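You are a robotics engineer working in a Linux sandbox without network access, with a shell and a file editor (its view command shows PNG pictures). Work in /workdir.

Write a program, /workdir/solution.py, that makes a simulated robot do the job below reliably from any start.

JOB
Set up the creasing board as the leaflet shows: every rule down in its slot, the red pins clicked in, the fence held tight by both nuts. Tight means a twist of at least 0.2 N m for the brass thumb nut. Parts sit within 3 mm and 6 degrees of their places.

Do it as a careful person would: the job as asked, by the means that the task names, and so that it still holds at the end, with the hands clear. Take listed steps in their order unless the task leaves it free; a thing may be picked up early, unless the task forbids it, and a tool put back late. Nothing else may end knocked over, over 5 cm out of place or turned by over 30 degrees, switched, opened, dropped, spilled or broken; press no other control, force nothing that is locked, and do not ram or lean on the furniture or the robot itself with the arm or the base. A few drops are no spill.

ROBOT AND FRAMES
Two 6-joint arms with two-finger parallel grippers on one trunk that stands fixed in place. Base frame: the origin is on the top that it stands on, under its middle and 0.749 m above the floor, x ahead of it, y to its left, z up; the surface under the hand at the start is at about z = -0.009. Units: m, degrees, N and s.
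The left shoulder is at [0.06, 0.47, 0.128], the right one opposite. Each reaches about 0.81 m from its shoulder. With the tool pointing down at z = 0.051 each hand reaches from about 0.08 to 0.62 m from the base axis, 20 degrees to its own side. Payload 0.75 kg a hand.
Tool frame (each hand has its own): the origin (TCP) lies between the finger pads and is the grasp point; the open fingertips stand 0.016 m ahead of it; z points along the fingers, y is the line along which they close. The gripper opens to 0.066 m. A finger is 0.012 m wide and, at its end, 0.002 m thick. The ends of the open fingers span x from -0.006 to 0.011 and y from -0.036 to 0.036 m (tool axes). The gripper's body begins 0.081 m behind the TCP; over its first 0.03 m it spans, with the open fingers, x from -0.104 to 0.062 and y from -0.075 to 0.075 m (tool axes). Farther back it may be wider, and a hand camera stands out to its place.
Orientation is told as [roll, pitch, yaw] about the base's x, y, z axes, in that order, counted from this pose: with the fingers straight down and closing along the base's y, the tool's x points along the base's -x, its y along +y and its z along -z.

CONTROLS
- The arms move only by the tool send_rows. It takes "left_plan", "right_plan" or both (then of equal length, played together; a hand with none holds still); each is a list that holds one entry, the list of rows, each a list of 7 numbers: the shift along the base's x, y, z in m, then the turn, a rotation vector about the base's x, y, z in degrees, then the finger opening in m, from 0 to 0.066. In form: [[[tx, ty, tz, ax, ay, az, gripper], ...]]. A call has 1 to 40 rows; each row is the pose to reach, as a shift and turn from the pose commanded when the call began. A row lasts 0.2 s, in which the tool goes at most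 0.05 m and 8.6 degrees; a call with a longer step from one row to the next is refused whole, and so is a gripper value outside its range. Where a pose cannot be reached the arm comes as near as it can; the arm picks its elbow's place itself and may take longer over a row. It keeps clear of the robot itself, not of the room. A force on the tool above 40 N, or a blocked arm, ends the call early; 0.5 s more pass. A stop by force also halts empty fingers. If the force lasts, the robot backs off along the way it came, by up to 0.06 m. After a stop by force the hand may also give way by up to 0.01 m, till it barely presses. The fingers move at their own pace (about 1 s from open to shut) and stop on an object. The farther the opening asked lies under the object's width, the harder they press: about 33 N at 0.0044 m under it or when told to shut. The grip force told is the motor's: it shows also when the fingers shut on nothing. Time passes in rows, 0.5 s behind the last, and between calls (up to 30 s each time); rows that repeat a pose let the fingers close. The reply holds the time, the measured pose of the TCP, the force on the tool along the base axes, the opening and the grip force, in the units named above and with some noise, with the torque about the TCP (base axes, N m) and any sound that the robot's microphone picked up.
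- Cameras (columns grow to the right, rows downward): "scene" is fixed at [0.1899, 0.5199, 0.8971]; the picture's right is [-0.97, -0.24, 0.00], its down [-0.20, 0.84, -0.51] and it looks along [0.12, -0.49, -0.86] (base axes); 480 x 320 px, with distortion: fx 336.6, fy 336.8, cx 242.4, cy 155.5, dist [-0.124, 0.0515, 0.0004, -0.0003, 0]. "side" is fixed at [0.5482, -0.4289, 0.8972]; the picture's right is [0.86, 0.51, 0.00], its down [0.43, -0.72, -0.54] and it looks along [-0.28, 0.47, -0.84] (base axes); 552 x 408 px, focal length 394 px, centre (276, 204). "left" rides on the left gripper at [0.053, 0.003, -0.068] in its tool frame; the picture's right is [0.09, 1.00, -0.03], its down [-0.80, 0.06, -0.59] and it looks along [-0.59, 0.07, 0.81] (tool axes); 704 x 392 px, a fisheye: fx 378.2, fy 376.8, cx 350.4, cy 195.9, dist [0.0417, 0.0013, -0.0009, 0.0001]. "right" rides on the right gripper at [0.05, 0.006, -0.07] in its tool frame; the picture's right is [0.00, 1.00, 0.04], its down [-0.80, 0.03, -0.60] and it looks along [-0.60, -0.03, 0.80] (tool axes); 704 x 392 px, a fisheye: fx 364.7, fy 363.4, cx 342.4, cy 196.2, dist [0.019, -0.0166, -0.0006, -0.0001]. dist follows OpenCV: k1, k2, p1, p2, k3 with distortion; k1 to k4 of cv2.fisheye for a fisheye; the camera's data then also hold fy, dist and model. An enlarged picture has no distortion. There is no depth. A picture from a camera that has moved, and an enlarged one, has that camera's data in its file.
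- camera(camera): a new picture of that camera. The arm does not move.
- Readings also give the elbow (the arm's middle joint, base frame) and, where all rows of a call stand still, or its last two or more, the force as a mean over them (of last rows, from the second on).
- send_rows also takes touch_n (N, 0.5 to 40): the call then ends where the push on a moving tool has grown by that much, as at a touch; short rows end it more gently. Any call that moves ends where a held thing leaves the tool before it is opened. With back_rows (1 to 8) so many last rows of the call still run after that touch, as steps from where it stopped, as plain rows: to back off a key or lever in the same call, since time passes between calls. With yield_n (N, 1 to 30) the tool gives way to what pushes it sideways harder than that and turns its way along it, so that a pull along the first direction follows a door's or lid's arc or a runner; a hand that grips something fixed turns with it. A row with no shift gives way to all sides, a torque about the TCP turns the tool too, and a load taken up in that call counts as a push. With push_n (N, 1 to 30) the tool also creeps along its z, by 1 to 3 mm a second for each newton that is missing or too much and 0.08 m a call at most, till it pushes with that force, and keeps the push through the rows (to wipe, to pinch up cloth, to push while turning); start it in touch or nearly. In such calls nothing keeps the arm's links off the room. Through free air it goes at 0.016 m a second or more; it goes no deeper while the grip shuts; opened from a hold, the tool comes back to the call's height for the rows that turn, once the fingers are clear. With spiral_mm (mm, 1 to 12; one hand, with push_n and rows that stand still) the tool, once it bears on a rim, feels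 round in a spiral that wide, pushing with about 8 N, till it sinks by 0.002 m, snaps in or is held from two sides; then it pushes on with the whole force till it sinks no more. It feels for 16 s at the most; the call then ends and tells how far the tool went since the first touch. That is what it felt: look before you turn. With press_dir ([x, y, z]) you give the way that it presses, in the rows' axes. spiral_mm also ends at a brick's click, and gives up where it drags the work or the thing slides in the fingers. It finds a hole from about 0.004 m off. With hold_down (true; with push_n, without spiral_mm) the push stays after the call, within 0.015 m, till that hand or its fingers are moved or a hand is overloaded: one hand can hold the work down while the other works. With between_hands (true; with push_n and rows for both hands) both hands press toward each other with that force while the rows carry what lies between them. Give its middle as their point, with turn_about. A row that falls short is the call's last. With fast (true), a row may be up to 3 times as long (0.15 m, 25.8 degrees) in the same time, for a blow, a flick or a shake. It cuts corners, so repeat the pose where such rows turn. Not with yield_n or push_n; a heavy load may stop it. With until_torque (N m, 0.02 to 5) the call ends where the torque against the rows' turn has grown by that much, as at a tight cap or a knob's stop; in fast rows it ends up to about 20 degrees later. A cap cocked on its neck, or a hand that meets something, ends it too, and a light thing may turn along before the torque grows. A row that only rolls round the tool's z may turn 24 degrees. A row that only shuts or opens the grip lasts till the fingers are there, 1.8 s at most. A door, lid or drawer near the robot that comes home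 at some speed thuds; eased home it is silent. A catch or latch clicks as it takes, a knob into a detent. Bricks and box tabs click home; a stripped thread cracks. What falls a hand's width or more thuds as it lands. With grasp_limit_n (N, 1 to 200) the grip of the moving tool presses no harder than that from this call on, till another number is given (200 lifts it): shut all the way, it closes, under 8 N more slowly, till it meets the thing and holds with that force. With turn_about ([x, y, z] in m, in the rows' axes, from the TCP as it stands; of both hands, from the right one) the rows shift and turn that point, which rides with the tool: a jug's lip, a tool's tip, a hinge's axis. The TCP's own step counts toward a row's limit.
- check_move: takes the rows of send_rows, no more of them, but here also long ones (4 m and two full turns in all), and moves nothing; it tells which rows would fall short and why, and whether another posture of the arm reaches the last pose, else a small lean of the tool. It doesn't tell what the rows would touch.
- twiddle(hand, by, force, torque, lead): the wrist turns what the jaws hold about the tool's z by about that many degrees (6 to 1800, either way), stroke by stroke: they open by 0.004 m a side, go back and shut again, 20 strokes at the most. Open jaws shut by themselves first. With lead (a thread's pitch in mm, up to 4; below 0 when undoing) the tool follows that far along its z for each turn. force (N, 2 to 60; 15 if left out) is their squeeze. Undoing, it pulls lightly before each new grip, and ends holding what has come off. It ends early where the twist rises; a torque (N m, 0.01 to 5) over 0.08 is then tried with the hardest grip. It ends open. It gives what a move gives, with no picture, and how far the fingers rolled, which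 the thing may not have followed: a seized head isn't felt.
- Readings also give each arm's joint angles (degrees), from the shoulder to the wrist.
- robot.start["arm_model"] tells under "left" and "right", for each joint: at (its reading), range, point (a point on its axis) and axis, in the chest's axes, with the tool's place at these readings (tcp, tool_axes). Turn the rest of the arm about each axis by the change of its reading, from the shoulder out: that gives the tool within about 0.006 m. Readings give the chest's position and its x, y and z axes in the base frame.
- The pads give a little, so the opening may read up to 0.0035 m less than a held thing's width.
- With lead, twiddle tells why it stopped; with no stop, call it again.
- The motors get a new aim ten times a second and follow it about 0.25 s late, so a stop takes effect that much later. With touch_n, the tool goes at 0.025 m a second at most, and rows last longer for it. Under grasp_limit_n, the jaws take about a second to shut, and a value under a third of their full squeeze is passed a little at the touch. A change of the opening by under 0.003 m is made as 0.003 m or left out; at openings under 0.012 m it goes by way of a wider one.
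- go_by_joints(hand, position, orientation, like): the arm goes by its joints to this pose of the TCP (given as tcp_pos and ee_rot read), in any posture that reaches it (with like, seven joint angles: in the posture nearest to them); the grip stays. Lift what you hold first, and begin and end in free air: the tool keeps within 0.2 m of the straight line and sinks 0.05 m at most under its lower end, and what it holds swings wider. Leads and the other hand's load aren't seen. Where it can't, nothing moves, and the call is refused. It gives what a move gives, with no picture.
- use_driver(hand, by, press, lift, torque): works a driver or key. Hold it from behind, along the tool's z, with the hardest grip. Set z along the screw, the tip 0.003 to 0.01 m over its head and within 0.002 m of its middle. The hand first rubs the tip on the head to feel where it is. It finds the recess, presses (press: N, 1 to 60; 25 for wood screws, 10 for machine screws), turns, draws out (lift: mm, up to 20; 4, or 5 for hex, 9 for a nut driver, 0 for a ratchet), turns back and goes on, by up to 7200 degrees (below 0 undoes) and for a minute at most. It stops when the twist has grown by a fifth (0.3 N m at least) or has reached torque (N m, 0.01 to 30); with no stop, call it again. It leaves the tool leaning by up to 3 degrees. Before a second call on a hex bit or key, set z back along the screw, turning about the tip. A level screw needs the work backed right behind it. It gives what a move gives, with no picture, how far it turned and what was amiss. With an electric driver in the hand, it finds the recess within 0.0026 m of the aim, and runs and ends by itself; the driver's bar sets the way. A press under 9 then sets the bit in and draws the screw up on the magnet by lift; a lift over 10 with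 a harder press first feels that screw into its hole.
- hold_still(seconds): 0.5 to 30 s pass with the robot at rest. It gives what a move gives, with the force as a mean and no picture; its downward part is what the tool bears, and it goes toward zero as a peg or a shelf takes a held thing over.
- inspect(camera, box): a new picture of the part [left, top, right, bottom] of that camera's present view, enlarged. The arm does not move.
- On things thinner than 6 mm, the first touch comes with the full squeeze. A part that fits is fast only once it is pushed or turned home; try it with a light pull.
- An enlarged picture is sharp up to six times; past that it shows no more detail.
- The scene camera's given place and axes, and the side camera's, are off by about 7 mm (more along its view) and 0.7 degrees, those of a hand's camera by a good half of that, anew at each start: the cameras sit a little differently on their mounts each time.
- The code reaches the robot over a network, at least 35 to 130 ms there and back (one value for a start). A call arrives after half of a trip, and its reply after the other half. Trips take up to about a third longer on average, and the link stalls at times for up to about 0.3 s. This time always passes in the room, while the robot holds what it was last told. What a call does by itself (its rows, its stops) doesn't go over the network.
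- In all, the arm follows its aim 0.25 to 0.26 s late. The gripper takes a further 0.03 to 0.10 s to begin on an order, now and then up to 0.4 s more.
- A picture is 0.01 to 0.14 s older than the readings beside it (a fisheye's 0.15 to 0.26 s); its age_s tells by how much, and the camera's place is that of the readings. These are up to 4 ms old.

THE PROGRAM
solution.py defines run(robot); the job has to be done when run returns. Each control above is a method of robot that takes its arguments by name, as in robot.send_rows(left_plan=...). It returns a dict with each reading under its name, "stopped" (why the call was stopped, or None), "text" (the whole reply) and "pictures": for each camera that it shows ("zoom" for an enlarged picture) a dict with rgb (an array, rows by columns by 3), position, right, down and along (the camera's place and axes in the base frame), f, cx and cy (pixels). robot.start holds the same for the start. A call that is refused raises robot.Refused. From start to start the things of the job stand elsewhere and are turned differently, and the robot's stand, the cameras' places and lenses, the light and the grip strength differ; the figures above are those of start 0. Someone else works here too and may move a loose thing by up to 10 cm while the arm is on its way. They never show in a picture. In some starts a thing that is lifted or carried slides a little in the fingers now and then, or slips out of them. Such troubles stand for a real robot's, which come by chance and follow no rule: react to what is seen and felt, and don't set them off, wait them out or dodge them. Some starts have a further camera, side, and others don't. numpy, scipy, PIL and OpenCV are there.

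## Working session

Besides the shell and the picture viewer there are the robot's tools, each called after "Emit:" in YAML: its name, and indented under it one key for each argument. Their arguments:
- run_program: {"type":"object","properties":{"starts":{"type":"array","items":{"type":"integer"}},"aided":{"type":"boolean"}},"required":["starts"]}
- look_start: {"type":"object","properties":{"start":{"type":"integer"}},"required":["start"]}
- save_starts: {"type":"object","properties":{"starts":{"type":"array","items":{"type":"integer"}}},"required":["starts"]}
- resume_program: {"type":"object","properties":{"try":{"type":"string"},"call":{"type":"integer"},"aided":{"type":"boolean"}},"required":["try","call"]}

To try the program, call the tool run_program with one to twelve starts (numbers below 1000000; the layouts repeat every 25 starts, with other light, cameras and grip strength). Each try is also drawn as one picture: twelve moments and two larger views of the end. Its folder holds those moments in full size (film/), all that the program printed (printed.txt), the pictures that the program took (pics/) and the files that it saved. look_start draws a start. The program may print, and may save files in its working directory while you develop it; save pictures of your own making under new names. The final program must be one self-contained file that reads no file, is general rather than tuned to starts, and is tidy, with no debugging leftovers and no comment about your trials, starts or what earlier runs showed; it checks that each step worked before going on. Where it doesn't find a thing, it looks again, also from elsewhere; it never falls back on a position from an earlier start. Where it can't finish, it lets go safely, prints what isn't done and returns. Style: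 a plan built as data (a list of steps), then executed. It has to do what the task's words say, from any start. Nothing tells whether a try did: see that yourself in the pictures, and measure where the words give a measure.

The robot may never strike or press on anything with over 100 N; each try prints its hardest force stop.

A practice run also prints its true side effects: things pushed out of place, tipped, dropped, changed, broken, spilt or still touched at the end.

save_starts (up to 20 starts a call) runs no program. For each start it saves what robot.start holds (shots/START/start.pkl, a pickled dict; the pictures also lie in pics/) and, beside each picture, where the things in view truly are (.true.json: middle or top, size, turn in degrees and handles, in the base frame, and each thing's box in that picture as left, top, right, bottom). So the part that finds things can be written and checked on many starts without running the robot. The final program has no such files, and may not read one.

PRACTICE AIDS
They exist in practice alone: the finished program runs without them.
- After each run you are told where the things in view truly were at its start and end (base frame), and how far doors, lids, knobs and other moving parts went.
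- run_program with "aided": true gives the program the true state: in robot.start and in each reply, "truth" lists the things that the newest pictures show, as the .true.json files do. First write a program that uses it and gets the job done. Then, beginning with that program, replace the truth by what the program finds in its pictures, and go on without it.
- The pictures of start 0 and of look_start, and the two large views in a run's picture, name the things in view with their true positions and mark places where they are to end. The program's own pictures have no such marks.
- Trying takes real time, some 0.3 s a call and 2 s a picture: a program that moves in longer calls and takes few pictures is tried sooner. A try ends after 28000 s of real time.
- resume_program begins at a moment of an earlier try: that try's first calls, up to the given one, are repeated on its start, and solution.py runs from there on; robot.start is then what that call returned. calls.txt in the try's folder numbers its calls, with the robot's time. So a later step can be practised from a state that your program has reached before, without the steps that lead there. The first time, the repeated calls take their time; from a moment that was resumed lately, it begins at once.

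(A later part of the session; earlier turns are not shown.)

```bash
cd /workdir; cat src/10_geometry.py src/20_pictures.py
```

```text
"""Sets up the creasing board in the leaflet's order: rules, red pins, fence, thumb nuts.

Each arm is first calibrated from pictures of the board and of its own fingers. The plan, a list of
steps, is then carried out: every part is found, taken, set in its place and checked by camera.
Lengths are in metres and angles in degrees; a pose is a 4 x 4 matrix in the base frame.
"""
import copy
import itertools
import time
from dataclasses import dataclass

import cv2
import numpy as np
from numpy.linalg import inv, norm
from scipy import ndimage

MM = 0.001
X, Y, Z = np.eye(3)


class Trouble(Exception):
    """Something did not work; the step that raised it may be tried again."""


# ---------------------------------------------------------------------------------------- geometry

def mm(*values):
    return np.array(values, float) * MM


def first(option):
    return option[0]


def unit(vector):
    return vector / (norm(vector, axis=-1, keepdims=True) + 1e-12)


def wrap(angle, period=360.0):
    return (angle + period / 2) % period - period / 2


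def shift(vector):
    pose = np.eye(4)
    pose[:3, 3] = vector
    return pose


def twist(motion):
    """The pose for a shift and a rotation vector."""
    pose = shift(motion[:3])
    pose[:3, :3] = cv2.Rodrigues(np.radians(motion[3:]))[0]
    return pose


def untwist(pose):
    return np.r_[pose[:3, 3], np.degrees(cv2.Rodrigues(pose[:3, :3])[0][:, 0])]


def turn(axis, angle):
    pose = np.eye(4)
    pose[:3, :3] = cv2.Rodrigues(np.radians(angle) * axis)[0]
    return pose


def flat(origin, yaw):
    """An upright pose."""
    return shift(origin) @ turn(Z, yaw)


def lifted(pose, height):
    return shift(height * Z) @ pose


def heading(vector):
    return np.degrees(np.arctan2(vector[1], vector[0]))


def tilt(pose):
    return np.degrees(np.arccos(np.clip(pose[2, 2], -1, 1)))


def apply(pose, points):
    return np.asarray(points, float) @ pose[:3, :3].T + pose[:3, 3]


def difference(goal, pose):
    """The shift and the rotation vector, both in base axes, that take a pose to the goal."""
    return np.r_[goal[:3, 3] - pose[:3, 3], untwist(goal @ inv(pose))[3:]]


def corners(low, high):
    return np.array(list(itertools.product(*zip(low, high))), float)


# -------------------------------------------------------------------------------------- kinematics

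DOWN = turn(Y, 180)
UPPER_ARM = np.array([0.06, 0.0, 0.3])
FOREARM = 0.3
HAND = 0.2
JOINT_LOW = np.array([-170, -60, 29, -120, 8, -170])
JOINT_HIGH = np.array([170, 68, 172, 120, 123, 170])


class Chain:
    """The nominal links of one arm."""

    def __init__(self, shoulder):
        self.shoulder = np.array(shoulder, float)

    def frames(self, joints):
        waist = flat(self.shoulder, joints[0])
        upper = waist @ turn(Y, joints[1])
        elbow = upper @ shift(UPPER_ARM) @ turn(Y, joints[2] - 90)
        roll = elbow @ shift(FOREARM * X) @ turn(X, joints[3])
        wrist = roll @ turn(Y, joints[4])
        tool = wrist @ shift(HAND * X) @ turn(X, joints[5]) @ turn(Y, 90)
        return waist, upper, elbow, roll, wrist, tool

    def forward(self, joints):
        return self.frames(joints)[-1]

    def jacobian(self, joints):
        frames = self.frames(joints)
        axes = np.array([pose[:3, index] for pose, index in zip(frames, (2, 1, 1, 0, 1, 2))])
        levers = np.array([frames[-1][:3, 3] - pose[:3, 3] for pose in frames])
        return np.hstack([np.radians(np.cross(axes, levers)), axes]).T

    def inverse(self, pose):
        """Joint angles with the elbow up; a pose that is too far gives a straight elbow."""
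        wrist = pose[:3, 3] - HAND * pose[:3, 2] - self.shoulder
        upper, crank = norm(UPPER_ARM), heading(UPPER_ARM[[2, 0]])
        cosine = (wrist @ wrist - upper ** 2 - FOREARM ** 2) / (2 * upper * FOREARM)
        bend = np.arccos(np.clip(cosine, -1, 1))
        rise = heading([norm(wrist[:2]), wrist[2]])
        rise += heading([upper + FOREARM * np.cos(bend), FOREARM * np.sin(bend)])
        bend = np.degrees(bend)
        rest = turn(Y, rise - bend) @ turn(Z, -heading(wrist)) @ pose @ turn(Y, -90)
        return np.array([heading(wrist), 90 - crank - rise, bend + crank,
                         heading([-rest[2, 0], rest[1, 0]]),
                         np.degrees(np.arccos(np.clip(rest[0, 0], -1, 1))),
                         heading([rest[0, 2], rest[0, 1]])])
# ---------------------------------------------------------------------------------------- pictures

EDGE_NOISE = 0.5


def woodiness(red, green, blue):
    return red - 0.8 * blue


def brightness(red, green, blue):
    return (red + green + blue) / 3


def excess(more, less):
    """How much one colour outweighs another, in percent, whatever the light."""
    return 100 * (more - less) / (more + less + 12)


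def redness(red, green, blue):
    return excess(red, np.maximum(blue, 1.6 * green - 0.6 * blue))


def brassiness(red, green, blue):
    return excess(np.min([green, 2 * red - green, 3 * green - 1.2 * red], 0).clip(0), blue)


def blueness(red, green, blue):
    return excess(blue, np.maximum(red, (red + 3 * green) / 4))


def steeliness(red, green, blue):
    return -excess(red, blue)


def any_colour(red, green, blue):
    return 16 * np.sqrt(np.dstack([red, green, blue]) + 8)


def chroma(red, green, blue):
    return np.dstack([excess(green, red), excess(red, blue)])


def camera_pose(data):
    pose = shift(data["position"])
    left, _, right = np.linalg.svd(np.column_stack([data["right"], data["down"], data["along"]]))
    pose[:3, :3] = left @ right
    return pose


class Picture:
    """An enlarged (pinhole) picture, its true pose and the pixels that are not to be trusted."""

    def __init__(self, data, pose, joints):
        self.rgb = data["rgb"].astype(np.float32)
        self.focal = data["f"]
        self.centre = np.array([data["cx"] - 0.5, data["cy"] - 0.15])
        self.pose = pose
        self.joints = joints
        self.hidden = np.zeros(self.rgb.shape[:2], np.uint8)

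    @property
    def eye(self):
        return self.pose[:3, 3]

    def project(self, points):
        local = apply(inv(self.pose), points)
        return local[..., :2] / np.maximum(local[..., 2:], MM) * self.focal + self.centre

    def ray(self, pixel):
        return unit(self.pose[:3, :3] @ np.r_[(pixel - self.centre) / self.focal, 1])

    def silhouette(self, points, margin=0):
        mask = np.zeros_like(self.hidden)
        hull = cv2.convexHull(np.clip(self.project(points), -3e4, 3e4).round().astype(np.int32))
        cv2.fillConvexPoly(mask, hull, 1)
        if margin:
            cv2.polylines(mask, [hull], True, 1, 2 * margin)
        return mask

    def without(self, solids, margin=3):
        """The same picture with these convex solids hidden as well."""
        picture = copy.copy(self)
        picture.hidden = np.max([self.hidden] + [self.silhouette(solid, margin) for solid in solids], 0)
        return picture

    def channel(self, shade):
        return shade(*cv2.split(cv2.GaussianBlur(self.rgb, (0, 0), 0.7)))

    def read(self, image, pixels):
        """An image's values at a grid of pixels, and which of the pixels are in view."""
        pixels = np.clip(pixels, -9, 9e3).astype(np.float32)
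        values = cv2.remap(image, pixels, None, cv2.INTER_LINEAR, borderMode=cv2.BORDER_REPLICATE)
        return values, cv2.remap(self.hidden, pixels, None, cv2.INTER_NEAREST, borderValue=1) == 0

    def sample(self, points):
        return self.read(self.rgb, self.project(points))


def grid(low, high, cell):
    """Points of a level plane; the first index runs along x."""
    x, y = np.meshgrid(np.arange(low[0], high[0], cell), np.arange(low[1], high[1], cell), indexing="ij")
    return np.stack([x, y, 0 * x], -1)


def segment(start, end, bright_side, count):
    """Edge samples; each row holds a point, the edge's direction and the way to its brighter side."""
    points = start + (end - start) * (np.arange(count)[:, None] + 0.5) / count
    return np.hstack([points, np.tile(np.r_[unit(end - start), bright_side], (count, 1))])


def ring(centre, radius, outward, count):
    angles = np.arange(count) * 2 * np.pi / count
    spokes = np.c_[np.cos(angles), np.sin(angles), 0 * angles]
    return np.hstack([centre + radius * spokes, np.cross(Z, spokes), outward * spokes])


def trace(picture, image, pose, edges, reach):
    """Looks for the edges within reach (pixels) of where the pose puts them.

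    Gives, for each sample in view, its offset (NaN if there is no edge) and how the sample's pixel
    moves across the edge as the pose is twisted.
    """
    points, tangents, sides = edges[:, :3], edges[:, 3:6], edges[:, 6:]

    def drift(directions):
        return (picture.project(apply(pose, points + 1e-5 * directions)) - pixels) / 1e-5

    pixels = picture.project(apply(pose, points))
    along = unit(drift(tangents))
    across = along[:, ::-1] * [-1, 1]
    across *= np.sign((drift(sides) * across).sum(1, keepdims=True))
    steps = np.arange(-reach - 1, reach + 1.01, 0.5)
    probes = (pixels[:, None, None] + steps[:, None, None] * across[:, None, None]
              + np.array([[-1.0], [0.0], [1.0]]) * along[:, None, None])
    values, seen = picture.read(image, probes.reshape(len(edges), -1, 2))
    in_view = seen.all(1)
    profiles = values.reshape(*probes.shape[:3], -1).mean(2)
    rises = profiles[:, 2:] - profiles[:, :-2]
    rises = rises[..., 0] if image.ndim == 2 else norm(rises, axis=2)
    peak = 1 + rises[:, 1:-1].argmax(1)
    before, top, after = (rises[np.arange(len(peak)), peak + k] for k in (-1, 0, 1))
    offsets = steps[1 + peak] + 0.25 * (before - after) / np.minimum(before - 2 * top + after, -1e-6)
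    offsets[(top < 2.0) | (top < before) | (top < after)] = np.nan
    slopes = np.stack([(drift(axis) * across).sum(1) for axis in (X, Y, Z)], 1)
    return offsets[in_view], np.hstack([slopes, np.radians(np.cross(points, slopes))])[in_view]


@dataclass
class Fit:
    pose: np.ndarray
    information: np.ndarray
    matched: int
    support: float


def fit_edges(pictures, shade, model, guess, leeway, reaches, start=None):
    """The pose, within about the leeway of the guess, at which a model's edges meet the pictures' edges.

    model(eye) gives the edges that are seen from that point of the model's own frame.
    """
    images = [picture.channel(shade) for picture in pictures]
    prior = np.diag(leeway ** -2)
    pose = guess if start is None else start
    for reach in reaches:
        traces = [trace(picture, image, pose, model(apply(inv(pose), picture.eye)), reach)
                  for picture, image in zip(pictures, images)]
        offsets, slopes = (np.concatenate(part) for part in zip(*traces))
        in_view, found = len(offsets), np.isfinite(offsets)
        offsets, slopes = offsets[found], slopes[found]
        pull = prior @ untwist(inv(guess) @ pose)
        step = np.zeros(6)
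        for scale in reach / np.array([2, 3, 4, 6, 6, 6]):
            misses = offsets - slopes @ step
            weighted = slopes.T / (1 + (misses / scale) ** 2) ** 2 / max(EDGE_NOISE, scale) ** 2
            information = weighted @ slopes
            step = np.linalg.solve(information + prior, weighted @ offsets - pull)
        pose = pose @ twist(step)
    matched = int((abs(misses) < 1.0).sum())
    return Fit(pose, information, matched, matched / max(in_view, 1))


def edge_map(picture):
    """For each pixel, the doubled direction of the edge there, of length 1 if the edge is distinct."""
    image = picture.channel(any_colour)
    dx, dy = (cv2.Sobel(image, cv2.CV_32F, *order) for order in ((1, 0), (0, 1)))
    strength = (dx * dx + dy * dy).sum(2)
    doubled = np.dstack([(dx * dx - dy * dy).sum(2), 2 * (dx * dy).sum(2)])
    return doubled / (cv2.dilate(strength, np.ones((5, 5))) + 6 * np.median(strength))[..., None]


def likeliest(pictures, model, guess, leeway):
    """Samples poses round the guess, ever more narrowly, for the one whose edges the pictures show best."""
    random = np.random.default_rng(0)
    maps = [edge_map(picture) for picture in pictures]
    best = np.zeros((1, 6))
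    for narrowing, blur in ((1.3, 4.0), (0.4, 2.5), (0.15, 1.5), (0.06, 1.0)):
        motions = best[random.integers(len(best), size=1200)] + narrowing * leeway * random.normal(size=(1200, 6))
        poses = guess @ np.array([twist(motion) for motion in motions])
        scores = 0
        for picture, directions in zip(pictures, maps):
            edges = model(apply(inv(guess @ twist(best[0])), picture.eye))
            pixels, ahead = (picture.project(points @ poses[:, :3, :3].transpose(0, 2, 1) + poses[:, None, :3, 3])
                             for points in (edges[:, :3], edges[:, :3] + 1e-4 * edges[:, 3:6]))
            u, v = np.moveaxis(unit(ahead - pixels), -1, 0)
            found, seen = picture.read(cv2.GaussianBlur(directions, (0, 0), blur), pixels)
            scores += blur * ((found[..., 0] * (v * v - u * u) - 2 * found[..., 1] * u * v) * seen).mean(1)
        best = motions[np.argsort(0.004 * ((motions / leeway) ** 2).sum(1) - scores)[:25]]
    return guess @ twist(best[0])


def spread(level, height, tip, yaw):
    """How far a pose may be off: in millimetres level and in height, in degrees of tip and of yaw."""
    return np.r_[mm(level, level, height), tip, tip, yaw]
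```

```bash
cd /workdir; cat src/30_arm.py
```

```text
# -------------------------------------------------------------------------------------------- arms

OPEN = 0.066
PAD = mm(3, 0, 10.5)
SAG = np.array([0.0, -1.1, -0.45, 0.0, 0.0, 0.0])
STICTION = np.array([0.09, 0.56, 0.17, 0.06, 0.12, 0.12])
PARKING = np.array([0.27, 0.40, 0.28])
STEERING = 0.5
TOUCH = 7.0
ROW_SHIFT = 0.034
ROW_TURN = 6.5


class Stopped(Trouble):
    """The robot ended a move early."""


def hand(position, yaw, lean=0.0, roll=0.0):
    """A tool pose with the fingers down and the camera looking towards yaw; lean tips its view down."""
    return flat(position, yaw) @ turn(Y, lean) @ turn(X, roll) @ DOWN


def finger_solids(opening):
    blade = np.vstack([corners(mm(-1.6, -0.1, 15.6), mm(8.3, 1.9, 15.6)), corners(mm(-25.4, 6.6, -50), mm(21.5, 30.6, -50))])
    carriage = corners(mm(-25, 8, -62), mm(19, 48, -40))
    return [(solid + opening / 2 * Y) * [1, side, 1] for solid in (blade, carriage) for side in (-1, 1)]


def finger_edges(opening):
    edges = np.vstack([segment(mm(-0.5, -0.1, 15.48), mm(7.2, -0.05, 15.58), Z, 8),
                       segment(mm(-2.03, 0.02, 14.24), mm(-12.68, 3.02, -15), -Y, 20),
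                       segment(mm(8.55, 2.46, 14.12), mm(14.43, 15.23, -15), Y, 20)])
    edges[:, 1] += opening / 2
    return np.vstack([edges, edges * np.tile([1, -1, 1], 3)])


class Arm:
    """One arm. All poses are true ones: the calibrated errors lie between them and the readings."""

    def __init__(self, robot, side):
        start = robot.start
        self.robot, self.side = robot, side
        self.chain = Chain(np.add(start["chest position"], start["arm_model"][side]["point"][1]))
        self.mirror = np.sign(self.chain.shoulder[1])
        self.lens = start["pictures"][side]
        self.errors = np.zeros(18)
        self.finger_margin = 35
        self.opening = OPEN
        self.sag, self.stiction = SAG, STICTION
        self.load = None
        self.parked = False
        self.sounds = ""
        self.read(start)
        self.aim = self.joints + self.sag
        self.mount = inv(self.chain.forward(self.joints)) @ camera_pose(self.lens)

    def read(self, reply):
        roll, pitch, yaw = reply[f"{self.side}_ee_rot"]
        self.joints = self.chain.inverse(hand(reply[f"{self.side}_tcp_pos"], yaw, pitch, roll))
        self.width = reply[f"{self.side}_grip_width"]
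        self.force = np.array(reply[f"{self.side}_ft_force"])
        self.torque = np.array(reply[f"{self.side}_ft_torque"])
        self.sounds += reply.get("heard") or ""

    def stand(self, errors):
        return shift(self.chain.shoulder) @ twist(errors[:6]) @ shift(-self.chain.shoulder)

    def tool_at(self, joints, errors=None):
        errors = self.errors if errors is None else errors
        return self.stand(errors) @ self.chain.forward(joints + errors[6:12])

    def bracket(self, errors=None):
        """The camera's pose in the tool frame."""
        return self.mount @ twist((self.errors if errors is None else errors)[12:])

    @property
    def pose(self):
        return self.tool_at(self.joints)

    def joints_for(self, pose):
        return self.chain.inverse(inv(self.stand(self.errors)) @ pose) - self.errors[6:12]

    def reaches(self, pose, margin=0.0):
        joints = self.joints_for(pose)
        return bool(np.all(joints > JOINT_LOW + margin) and np.all(joints < JOINT_HIGH - margin))

    def jump(self, position, yaw, lean):
        """Goes by the joints to a pose as it is read, after which the commanded pose is known exactly."""
        self.aim = self.chain.inverse(hand(position, yaw, lean))
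        like = np.insert(self.aim * [-self.mirror, 1, 1, -self.mirror, 1, -self.mirror], 2, 0.0)
        self.read(self.robot.go_by_joints(hand=self.side, position=[float(v) for v in position],
                                          orientation=[0.0, float(lean), float(yaw)], like=like.tolist()))
        self.sag = SAG

    def send(self, aims, **options):
        """Commands a row for each set of joint angles."""
        self.parked = False
        poses = [self.chain.forward(self.aim)]
        for before, aim in zip([self.aim] + aims, aims):
            step = difference(self.chain.forward(aim), poses[-1])
            count = int(max(norm(step[:3]) / 0.045, norm(step[3:]) / 8.2)) + 1
            poses += [self.chain.forward(before + (aim - before) * (n + 1) / count) for n in range(count)]
        for first in range(0, len(poses) - 1, 40):
            rows = [[*difference(pose, poses[first]).tolist(), float(self.opening)] for pose in poses[first + 1:first + 41]]
            reply = self.robot.send_rows(**{f"{self.side}_plan": [rows]}, **options)
            self.read(reply)
            if reply["stopped"] or "out of reach" in reply["text"]:
                self.aim = self.joints
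                raise Stopped(f"the {self.side} arm: {reply['stopped'] or 'out of reach'}")
        self.aim = aims[-1]

    def line(self, start, goal, pace):
        """Joint angles along a straight way of the TCP; the wrist unwinds as the joints' ranges ask."""
        end = self.joints_for(goal)
        origin = self.tool_at(start)[:3, 3]
        turns = [self.tool_at(start + (end - start) * share) for share in np.linspace(0, 1, 5)]
        swing = 4 * max(norm(difference(b, a)[3:]) for a, b in zip(turns, turns[1:]))
        count = int(max(norm(goal[:3, 3] - origin) / pace, swing / ROW_TURN)) + 1
        way = []
        for share in np.arange(1, count + 1) / count:
            pose = self.tool_at(start + (end - start) * share)
            pose[:3, 3] = origin + (goal[:3, 3] - origin) * share
            way.append(self.joints_for(pose) if self.reaches(pose, -3) else start + (end - start) * share)
        return way

    def move(self, *goals, pace=ROW_SHIFT, free=True, **options):
        """Goes straight from pose to pose, aiming each joint ahead by its sag and its stiction."""
        if not all(self.reaches(goal, -5) for goal in goals):
            raise Trouble(f"a pose is out of the {self.side} arm's reach")
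        way = [self.joints]
        for goal in goals:
            way += self.line(way[-1], goal, pace)
        band = self.stiction
        lead, aims = np.clip(self.aim - self.joints - self.sag, -band, band), []
        for before, joints in zip(way, way[1:]):
            lead = np.clip(lead + 8 * band * (joints - before), -band, band)
            aims.append(joints + self.sag + lead)
        self.send(aims + aims[-1:], **options)
        if free:
            lag = self.aim - self.joints
            self.sag = np.where(abs(lead) >= band, lag - lead, np.clip(self.sag, lag - band, lag + band))

    def measure_stiction(self):
        """Swings all joints to and fro, and sees by how much they trail their aims."""
        middle, lags = self.aim, []
        for sign in (1, -1, 1, -1):
            self.send([middle + sign * swing for swing in (0.0, 1.0, 2.0, 2.5)])
            lags.append(sign * (self.aim - self.joints))
        self.stiction = np.clip(np.mean(lags, 0), STICTION / 2, 3 * STICTION)
        dbg('stiction', self.side, np.mean(lags, 0))

    def creep(self, goal, way=-Z, push=TOUCH, stride=0.003):
        """Goes on along the way to the goal in short steps, each of which steers back onto the line.

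        It ends early where the tool is held up and pushes that hard, and tells how far is left.
        """
        owed = 0.0
        trail = []  #dev
        for _ in range(60):
            miss = difference(goal, self.pose)
            left = miss[:3] @ way
            trail.append(np.r_[six(miss), self.force, owed * 1000])  #dev
            if left < 0.0007 or owed > 0.03 or (owed > 0.0015 and -self.force @ way > push):
                break
            step = min(stride, left)
            motion = STEERING * miss + np.r_[(step - STEERING * left) * way, 0, 0, 0]
            self.send([self.aim + np.linalg.solve(self.chain.jacobian(self.joints), motion)])
            owed = max(0.0, owed + step - left + difference(goal, self.pose)[:3] @ way)
        note(trail=np.array(trail), goal=goal, side=self.side)
        dbg('   creep', len(trail), six(miss), 'owed', owed * 1000, self.force)
        return left

    def grip(self, opening):
        self.opening = opening
        self.send([self.aim] * 2)

    def look(self, target=None, size=None):
        """A picture of the wide view beside the fingers, or of so many metres round a target."""
        middle, half = np.array([0.0, -0.35]), 0.95
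        if target is not None:
            local = apply(inv(self.pose @ self.bracket()), target)
            depth = max(local[2], 0.02)
            middle = np.clip(local[:2] / depth, -0.5, 0.5)
            half = min(size / depth + abs(local[:2] / depth - middle).max(), 1.1)
            middle[0] = np.clip(middle[0], half - 1.1, 1.1 - half)
        (left, row), (right, other_row) = (self.fisheye(middle + [side * half, 0]) for side in (-1, 1))
        row = (row + other_row) / 2
        time.sleep(0.3)
        reply = self.robot.inspect(camera=self.side, box=[float(v) for v in (left, row - 8, right, row + 8)])
        data = reply["pictures"]["zoom"]
        joints = self.chain.inverse(camera_pose(data) @ inv(self.mount))
        picture = Picture(data, self.tool_at(joints) @ self.bracket(), joints)
        return picture.without([apply(self.tool_at(joints), solid) for solid in finger_solids(self.width)], self.finger_margin)

    def fisheye(self, slope):
        lens, angle = self.lens, np.arctan(norm(slope))
        radius = angle * (1 + sum(k * angle ** (2 * n + 2) for n, k in enumerate(lens["dist"])))
        return radius * unit(slope) * [lens["f"], lens["fy"]] + [lens["cx"], lens["cy"]]

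    def park(self):
        self.jump(PARKING * [1, self.mirror, 1], -20 * self.mirror, 5)
        self.parked = True
```

```bash
cd /workdir; cat src/40_board.py src/45_parts.py
```

```text
# ------------------------------------------------------------------- the board and the rule holder

BOARD_HALF = mm(135, 125, 0)
BOARD_HEIGHT = 0.018
CHAMFER = 0.00115
PIN_HOLES = [mm(-115, 20, 0), mm(-115, -60, 0)]
STUDS = [mm(-60, 102, 0), mm(60, 102, 0)]
STUD_HEIGHT = 0.027
LONG, MEDIUM, SHORT = 0.144, 0.090, 0.034
SLOTS = ([(LONG, flat(mm(0, y, 0), 0)) for y in (30, -70)]
         + [(MEDIUM, flat(mm(x, -20, 0), 90)) for x in (-75, 75)]
         + [(SHORT, flat(mm(x, y, 0), 90)) for x in (-75, 75) for y in (54, -94)])
HOLDER_HALF = mm(90, 85, 0)
HOLDER_HEIGHT = 0.016
HOLDER_SLOTS = [(length, flat(mm(x, y, 0), 0)) for length, x, y in (
    (LONG, 0, 68), (LONG, 0, 34), (MEDIUM, -30, 0), (MEDIUM, 30, -34),
    (SHORT, 60, 0), (SHORT, -60, -34), (SHORT, -40, -68), (SHORT, 40, -68))]
WORK_AREA = (-0.12, -0.62), (0.80, 0.66)


def block_edges(eye, half, step, height=None):
    """The outline of a block whose top is centred on the origin; given its height, with the near foot."""
    edges = [np.zeros((0, 9))]
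    for normal in (X, Y, -X, -Y):
        middle, span = normal * half, 0.94 * np.cross(Z, normal) * half
        if eye @ normal > norm(middle):
            if height is None:
                continue
            middle = middle - height * Z
        edges.append(segment(middle - span, middle + span, -normal, max(int(2 * norm(span) / step), 6)))
    return np.vstack(edges)


def board_edges(eye):
    edges = [ring(hole - CHAMFER * Z, 0.0031, 1, 12) for hole in PIN_HOLES]
    for length, slot in SLOTS:
        along, across, _, middle = slot[:3].T
        middle = middle - CHAMFER * Z
        for side in (-1, 1):
            wall, span = middle + side * 0.0012 * across, (length / 2 - 0.0016) * along
            end = middle + side * (length / 2 + 0.0004) * along
            edges += [segment(wall - span, wall + span, side * across, int(length / 0.007) + 3),
                      segment(end - MM * across, end + MM * across, side * along, 1)]
    edges = np.vstack(edges)
    sight = eye - edges[:, :3]
    edges = edges[(sight * edges[:, 6:]).sum(1) < 0.75 * sight[:, 2]]
    return np.vstack([edges, block_edges(eye, BOARD_HALF, 0.009)])


def holder_edges(eye):
    return block_edges(eye, HOLDER_HALF, 0.006, HOLDER_HEIGHT)


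def is_wood(colours):
    red, green, blue = np.moveaxis(colours + 5, -1, 0)
    return (red > 1.25 * blue) & (red > green) & (green > 1.03 * blue) & (green > 0.45 * red)


def match_wooden(picture, height, half, lines, area=WORK_AREA):
    """The likeliest pose of a wooden block with dark lines, (length, pose) each, on its top."""
    cell = 0.003
    points = grid(*area, cell / 2) + height * Z
    colours, seen = picture.sample(points)
    wood = cv2.morphologyEx((is_wood(colours) & seen).astype(np.uint8), cv2.MORPH_CLOSE, np.ones((11, 11)))
    ground = cv2.morphologyEx(colours[..., 0], cv2.MORPH_CLOSE, np.ones((11, 11)))
    dark = np.clip(3 * (ground - colours[..., 0]) / (ground + 20) - 0.3, 0, 1) * wood
    cues = np.dstack([(2.0 * wood - 1) * seen, cv2.GaussianBlur(dark, (0, 0), 2.5)]).astype(np.float32)[::2, ::2]
    size = int(norm(half) / cell) + 5
    around = grid([-size] * 2, [size + 1] * 2, 1) * cell
    beyond = (abs(around) - half)[..., :2].max(-1)
    marks = sum((abs(apply(inv(pose), around)) <= [length / 2, cell, 1]).all(-1) for length, pose in lines)
    template = np.dstack([0.2 * (beyond < 0) - np.sign(beyond) * (abs(beyond) < 0.012), 10.0 * marks])
    best = (-np.inf, None)
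    for yaw in range(0, 360, 4):
        turned = cv2.warpAffine(template.astype(np.float32), cv2.getRotationMatrix2D((size, size), yaw, 1), None)
        _, score, _, (column, row) = cv2.minMaxLoc(cv2.matchTemplate(cues, turned, cv2.TM_CCORR))
        if score > best[0]:
            best = score, flat(points[2 * (row + size), 2 * (column + size)], yaw)
    return best[1]


def find_board(picture, height, leeway):
    """The board's fit in a picture that may show it anywhere, or None."""
    guess = match_wooden(picture, height, BOARD_HALF, SLOTS)
    fits = [fit_edges([picture], woodiness, board_edges, guess @ flip, leeway, (18, 12, 8, 5, 3, 2.5))
            for flip in (np.eye(4), flat(mm(0, -40, 0), 180))]
    best = max(fits, key=lambda fit: fit.matched)
    dbg('find_board', [(f.matched, round(f.support, 2)) for f in fits], best.pose[:3, 3] * 1000, heading(best.pose[:3, 0]), tilt(best.pose))
    return best if best.matched > 130 and best.support > 0.85 else None


@dataclass(eq=False)
class Block:
    """A slotted wooden block. Its frame lies in the middle of its top."""
    name: str
    half: np.ndarray
    slots: list
    edges: object
    pose: np.ndarray

    def covers(self, point, margin=0.0):
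        return bool((abs(apply(inv(self.pose), point)) - self.half)[:2].max() < margin)

    def top(self):
        return apply(self.pose, corners(-self.half, self.half))
# --------------------------------------------------------------------------------- the loose parts

UPRIGHT, ON_SIDE, ON_HEAD = np.eye(4), turn(X, 90), turn(X, 180)


def polygon(radius, z, sides=20, x=0):
    """The corners of a level, regular polygon with a side towards y; measures in millimetres."""
    angles = (np.arange(sides) + 0.5) * 2 * np.pi / sides
    return MM * np.c_[x + radius * np.sin(angles), radius * np.cos(angles), np.full(sides, z)]


def rectangle(half_x, half_y, z):
    return np.array([mm(x * half_x, y * half_y, z) for x, y in ((1, 1), (-1, 1), (-1, -1), (1, -1))])


def loop_edges(loop):
    return np.vstack([segment(start, end, unit(loop.mean(0) - (start + end) / 2), int(np.sqrt(norm(end - start) / 0.0007)))
                      for start, end in zip(loop, np.roll(loop, -1, 0))])


@dataclass(eq=False)
class Hold:
    """A way to hold a part: the tool's pose in the part's frame, and how awkward that is.

    Only a hold from above can set a part in its place. Any other lists its takes: the holds by which
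    the other hand can take the part over.
    """
    tool: np.ndarray
    lean: float
    width: float
    cost: float
    takes: tuple


def holds(pads, width, leans, cost=0.0, takes=()):
    """The holds that have the middle of the finger pads at this pose and lean about the closing line."""
    return [Hold(pads @ turn(Y, lean) @ shift(-PAD), lean, width * MM, cost, takes) for lean in leans]


@dataclass(eq=False)
class Kind:
    """A kind of part. Its frame stands upright in the middle of its bulk, as the part is to end."""
    name: str
    solids: list
    rims: list
    shade: object
    least_shade: float
    period: int
    flips: list
    holds: list

    def __post_init__(self):
        self.radius = norm(np.vstack(self.solids), axis=1).max()
        self.top = self.rims[0][0, 2]
        self.symmetries = [turn(Z, yaw) @ flip for flip in self.flips for yaw in range(0, 360, self.period)]

    def at(self, pose):
        return [apply(pose, solid) for solid in self.solids]

    def edges(self, eye):
        """The silhouette, and the rims of the end face that is turned to the eye."""
        ahead = unit(-eye)
        axes = np.linalg.svd(ahead[None])[2][1:]

        def flatten(points):
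            return np.float32(1000 * (points - eye) @ axes.T / ((points - eye) @ ahead)[:, None])

        loops = [solid[cv2.convexHull(flatten(solid), returnPoints=False)[:, 0]] for solid in self.solids]
        edges = np.vstack([loop_edges(loop) for loop in loops])
        inside = [[cv2.pointPolygonTest(hull, point, True) for point in flatten(edges[:, :3])] for hull in map(flatten, loops)]
        rims = [loop_edges(rim) for rim in self.rims if (eye[2] - rim[0, 2]) * np.sign(rim[0, 2]) > 0.2 * norm(eye)]
        return np.vstack([edges[np.max(inside, 0) < 0.1]] + rims)

    def top_edges(self, eye):
        """The edges that still show when the lower half is sunk in a slot or hole."""
        edges = self.edges(eye)
        return edges[edges[:, 2] * np.sign(eye[2]) > 0]

    def mask(self, picture, pose):
        return np.any([picture.silhouette(solid) for solid in self.at(pose)], 0) & (picture.hidden == 0)


LEANS = (0, -8, 8, -15, 15, -22, 22, -30, 30)
SLIGHT_LEANS = (0, -10, 10)
HANDOVER_COST = 30


def bar_holds(width, height, top_grip, side_grip, offsets):
    """The holds of a bar that stands or lies on its side; the grips are the pads' heights over its middle."""
    takes = [take for yaw in (0, 180) for take in holds(hand(mm(10, 0, top_grip), yaw), width, LEANS)]
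    ways = [way for x in offsets for way in holds(hand(mm(x, 0, top_grip), 0), width, LEANS, abs(x))]
    for yaw in (0, 180):
        ways += holds(ON_SIDE @ hand(mm(-10, 0, side_grip), yaw), height, [0], HANDOVER_COST, takes)
    return ways


def knob_holds(width, top_grip, side_grip, bottom_grip):
    """The holds of a round part that stands, lies or is upside down; the grips are places along its axis."""
    def from_above(yaw):
        return holds(turn(Z, yaw) @ hand(top_grip, 0), width, LEANS)

    def from_side(yaw):
        return [way for roll in (0, 180) for way in holds(flat(side_grip, yaw) @ turn(Y, 90) @ hand(0 * X, roll), width, SLIGHT_LEANS,
                                                          HANDOVER_COST, from_above(yaw - 90) + from_above(yaw + 90))]

    from_below = holds(shift(bottom_grip), width, SLIGHT_LEANS, 2 * HANDOVER_COST, from_side(-90) + from_side(90))
    return from_above(0) + from_side(0) + from_below


def rule_kind(name, length):
    rims = [rectangle(length / 2 / MM, 1, z) for z in (12, -12)]
    return Kind(name, [np.vstack(rims)], rims, steeliness, 0, 180, [UPRIGHT, ON_HEAD], bar_holds(2, 24, 6.5, 4.5, [0]))


def pin_kind():
    rims = [polygon(6.5, 10), polygon(7, -10)]
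    head = np.vstack(rims + [polygon(7, 9)])
    shank = np.vstack([polygon(3, -10, 12), polygon(3, -17.5, 12), polygon(1.8, -20, 12)])
    ways = knob_holds(14, mm(0, 0, 3.5), mm(0, 0, -5), mm(0, 0, -6))
    return Kind("red pin", [head, shank], rims, redness, 20, 15, [UPRIGHT], ways)


def nut_kind():
    disc, boss = [polygon(13.5, z, 12) for z in (7, -3)], [polygon(6.5, z) for z in (-3, -7)]
    rims = disc + boss[1:] + [polygon(3.35, z, 12) for z in (7, -7)]
    ways = knob_holds(26, mm(-3, 0, 1.5), mm(0, 0, 1), mm(0, 0, 1.5))
    return Kind("thumb nut", [np.vstack(disc), np.vstack(boss)], rims, brassiness, 30, 30, [UPRIGHT], ways)


def fence_kind():
    rims = [rectangle(100, 12, z) for z in (9, -9)] + [polygon(4.4, z, 12, x) for x in (-60, 60) for z in (9, -9)]
    ways = bar_holds(24, 18, 1, 3, (0, -20, 20, -40, 40))
    return Kind("fence", [np.vstack(rims[:2])], rims, blueness, 17, 180, [UPRIGHT, ON_HEAD], ways)


RULES = {LONG: rule_kind("long rule", LONG), MEDIUM: rule_kind("medium rule", MEDIUM), SHORT: rule_kind("short rule", SHORT)}
PIN, NUT, FENCE = pin_kind(), nut_kind(), fence_kind()


def fit_part(pictures, model, guess, leeway):
    """Fits a part near a guess and, if that fits poorly, also farther from it."""
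    def attempt(leeway):
        return fit_edges(pictures, any_colour, model, guess, leeway, (5, 4, 4), likeliest(pictures, model, guess, leeway))

    near = attempt(leeway)
    far = attempt(3.5 * leeway) if near.support < 0.7 else near
    return far if far.support > near.support + 0.1 else near


def blob_at(picture, kind, point):
    """The mask of the patch of the part's colour that lies nearest to a point, or None."""
    shade = picture.channel(kind.shade) * (picture.hidden == 0)
    scale = picture.focal / norm(point - picture.eye)
    shade = cv2.GaussianBlur(shade, (0, 0), 0.0003 * scale)
    near = picture.silhouette(point + polygon(kind.radius / MM + 8, 0)) > 0
    if near.sum() < 50:
        return None
    low, high = np.percentile(shade[near], [25, 96])
    count, labels = cv2.connectedComponents(np.uint8(shade > max((max(low, 0) + high) / 2, 0.8 * kind.least_shade)))
    share = np.bincount(labels[near], minlength=count)[1:]
    return labels == 1 + share.argmax() if share.size and share.max() > (0.007 * scale) ** 2 else None


def middle_of(pictures, masks):
    """The point at which the lines of sight through the masks' middles come nearest."""
    rays = [picture.ray(np.argwhere(mask).mean(0)[::-1]) for picture, mask in zip(pictures, masks)]
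    across = [np.eye(3) - np.outer(ray, ray) for ray in rays]
    return np.linalg.solve(sum(across), sum(plane @ picture.eye for plane, picture in zip(across, pictures)))


def pose_from_stereo(pictures, kind, point):
    """The pose of the coloured part that two pictures show near a point, or None."""
    blobs = [blob_at(picture, kind, point) for picture in pictures]
    if any(blob is None for blob in blobs):
        return None

    def overlap(pose):
        masks = [kind.mask(picture, pose) for picture in pictures]
        return np.mean([np.count_nonzero(mask & blob) / np.count_nonzero(mask | blob) for mask, blob in zip(masks, blobs)])

    middle, fits = middle_of(pictures, blobs), []
    rests = [(UPRIGHT, kind.period), (ON_SIDE, 360 // len(kind.flips)), (ON_HEAD, kind.period)]
    for rest, period in rests[:4 - len(kind.flips)]:
        guess = max((flat(middle, yaw) @ rest for yaw in range(0, period, 6)), key=overlap)
        for _ in range(4):
            masks = [kind.mask(picture, guess) for picture in pictures]
            if all(mask.any() for mask in masks):
                guess = shift(middle - middle_of(pictures, masks)) @ guess
        swing = np.degrees(0.003 / kind.radius)
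        leeway = np.r_[MM + 0.04 * np.vstack(kind.solids).max(0), np.minimum(swing, [3, 3, 9])]
        fits.append(fit_part(pictures, kind.edges, guess, leeway))
    scores = [overlap(fit.pose) + fit.support for fit in fits]
    best = fits[np.argmax(scores)]
    dbg('stereo', kind.name, np.array(scores), best.support, best.pose[:3, 3] * 1000, 'tilt', tilt(best.pose))
    return best.pose if overlap(best.pose) > 0.68 and max(scores) > 1.15 else None


def fit_crest(pictures, kind, pose):
    """The pose of the rule that stands, perhaps askew, in a slot, or None. Its top edge shows grey on the wood."""
    half = kind.rims[0][0, 0]
    images = [cv2.GaussianBlur(picture.channel(steeliness), (0, 0), 1.2) for picture in pictures]

    def greyness(x, y, low_end, high_end):
        z = kind.top + (low_end + high_end + (high_end - low_end) * x / half) / 2
        lines = np.stack(np.broadcast_arrays(x, y, z), -1).reshape(-1, len(x), 3)
        ridges = []
        for picture, image in zip(pictures, images):
            values, seen = zip(*(picture.read(image, picture.project(apply(pose, lines + mm(0, side, 0)))) for side in (0, -4, 4)))
            ridges.append((values[0] - np.maximum(values[1], values[2])) * np.all(seen, 0))
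        return (np.min(ridges, 0) + 0.2 * np.mean(ridges, 0)).clip(0)

    heights = np.arange(-3, 15, 0.75) * MM
    lines = np.array(list(itertools.product(np.arange(-3, 3.1, 0.4) * MM, heights, heights)))
    line = lines[greyness(np.linspace(-0.85, 0.85, 24) * half, *lines.T[..., None]).mean(1).argmax()]
    x = np.arange(-half - 0.005, half + 0.005, 0.0002)
    profile = greyness(x, *line)[0]
    level = np.percentile(profile[abs(x) < half], 35)
    slides = np.arange(-4, 4.01, 0.1) * MM
    covered = np.clip((half - abs(x - slides[:, None])) / 0.0015, -1, 1)
    slide = slides[(covered @ (profile.clip(0, level) - level / 2)).argmax()]
    ends = np.where(line[1:] > 0.004, line[1:] + MM, 0)
    dbg('crest', kind.name, level, slide * 1000, line * 1000) if level > 3 else 0  #dev
    if level < 8:
        return None
    return pose @ shift([slide, 0, kind.top + ends.mean()]) @ turn(Y, heading([2 * half, ends[0] - ends[1]])) @ shift(-kind.top * Z)
```

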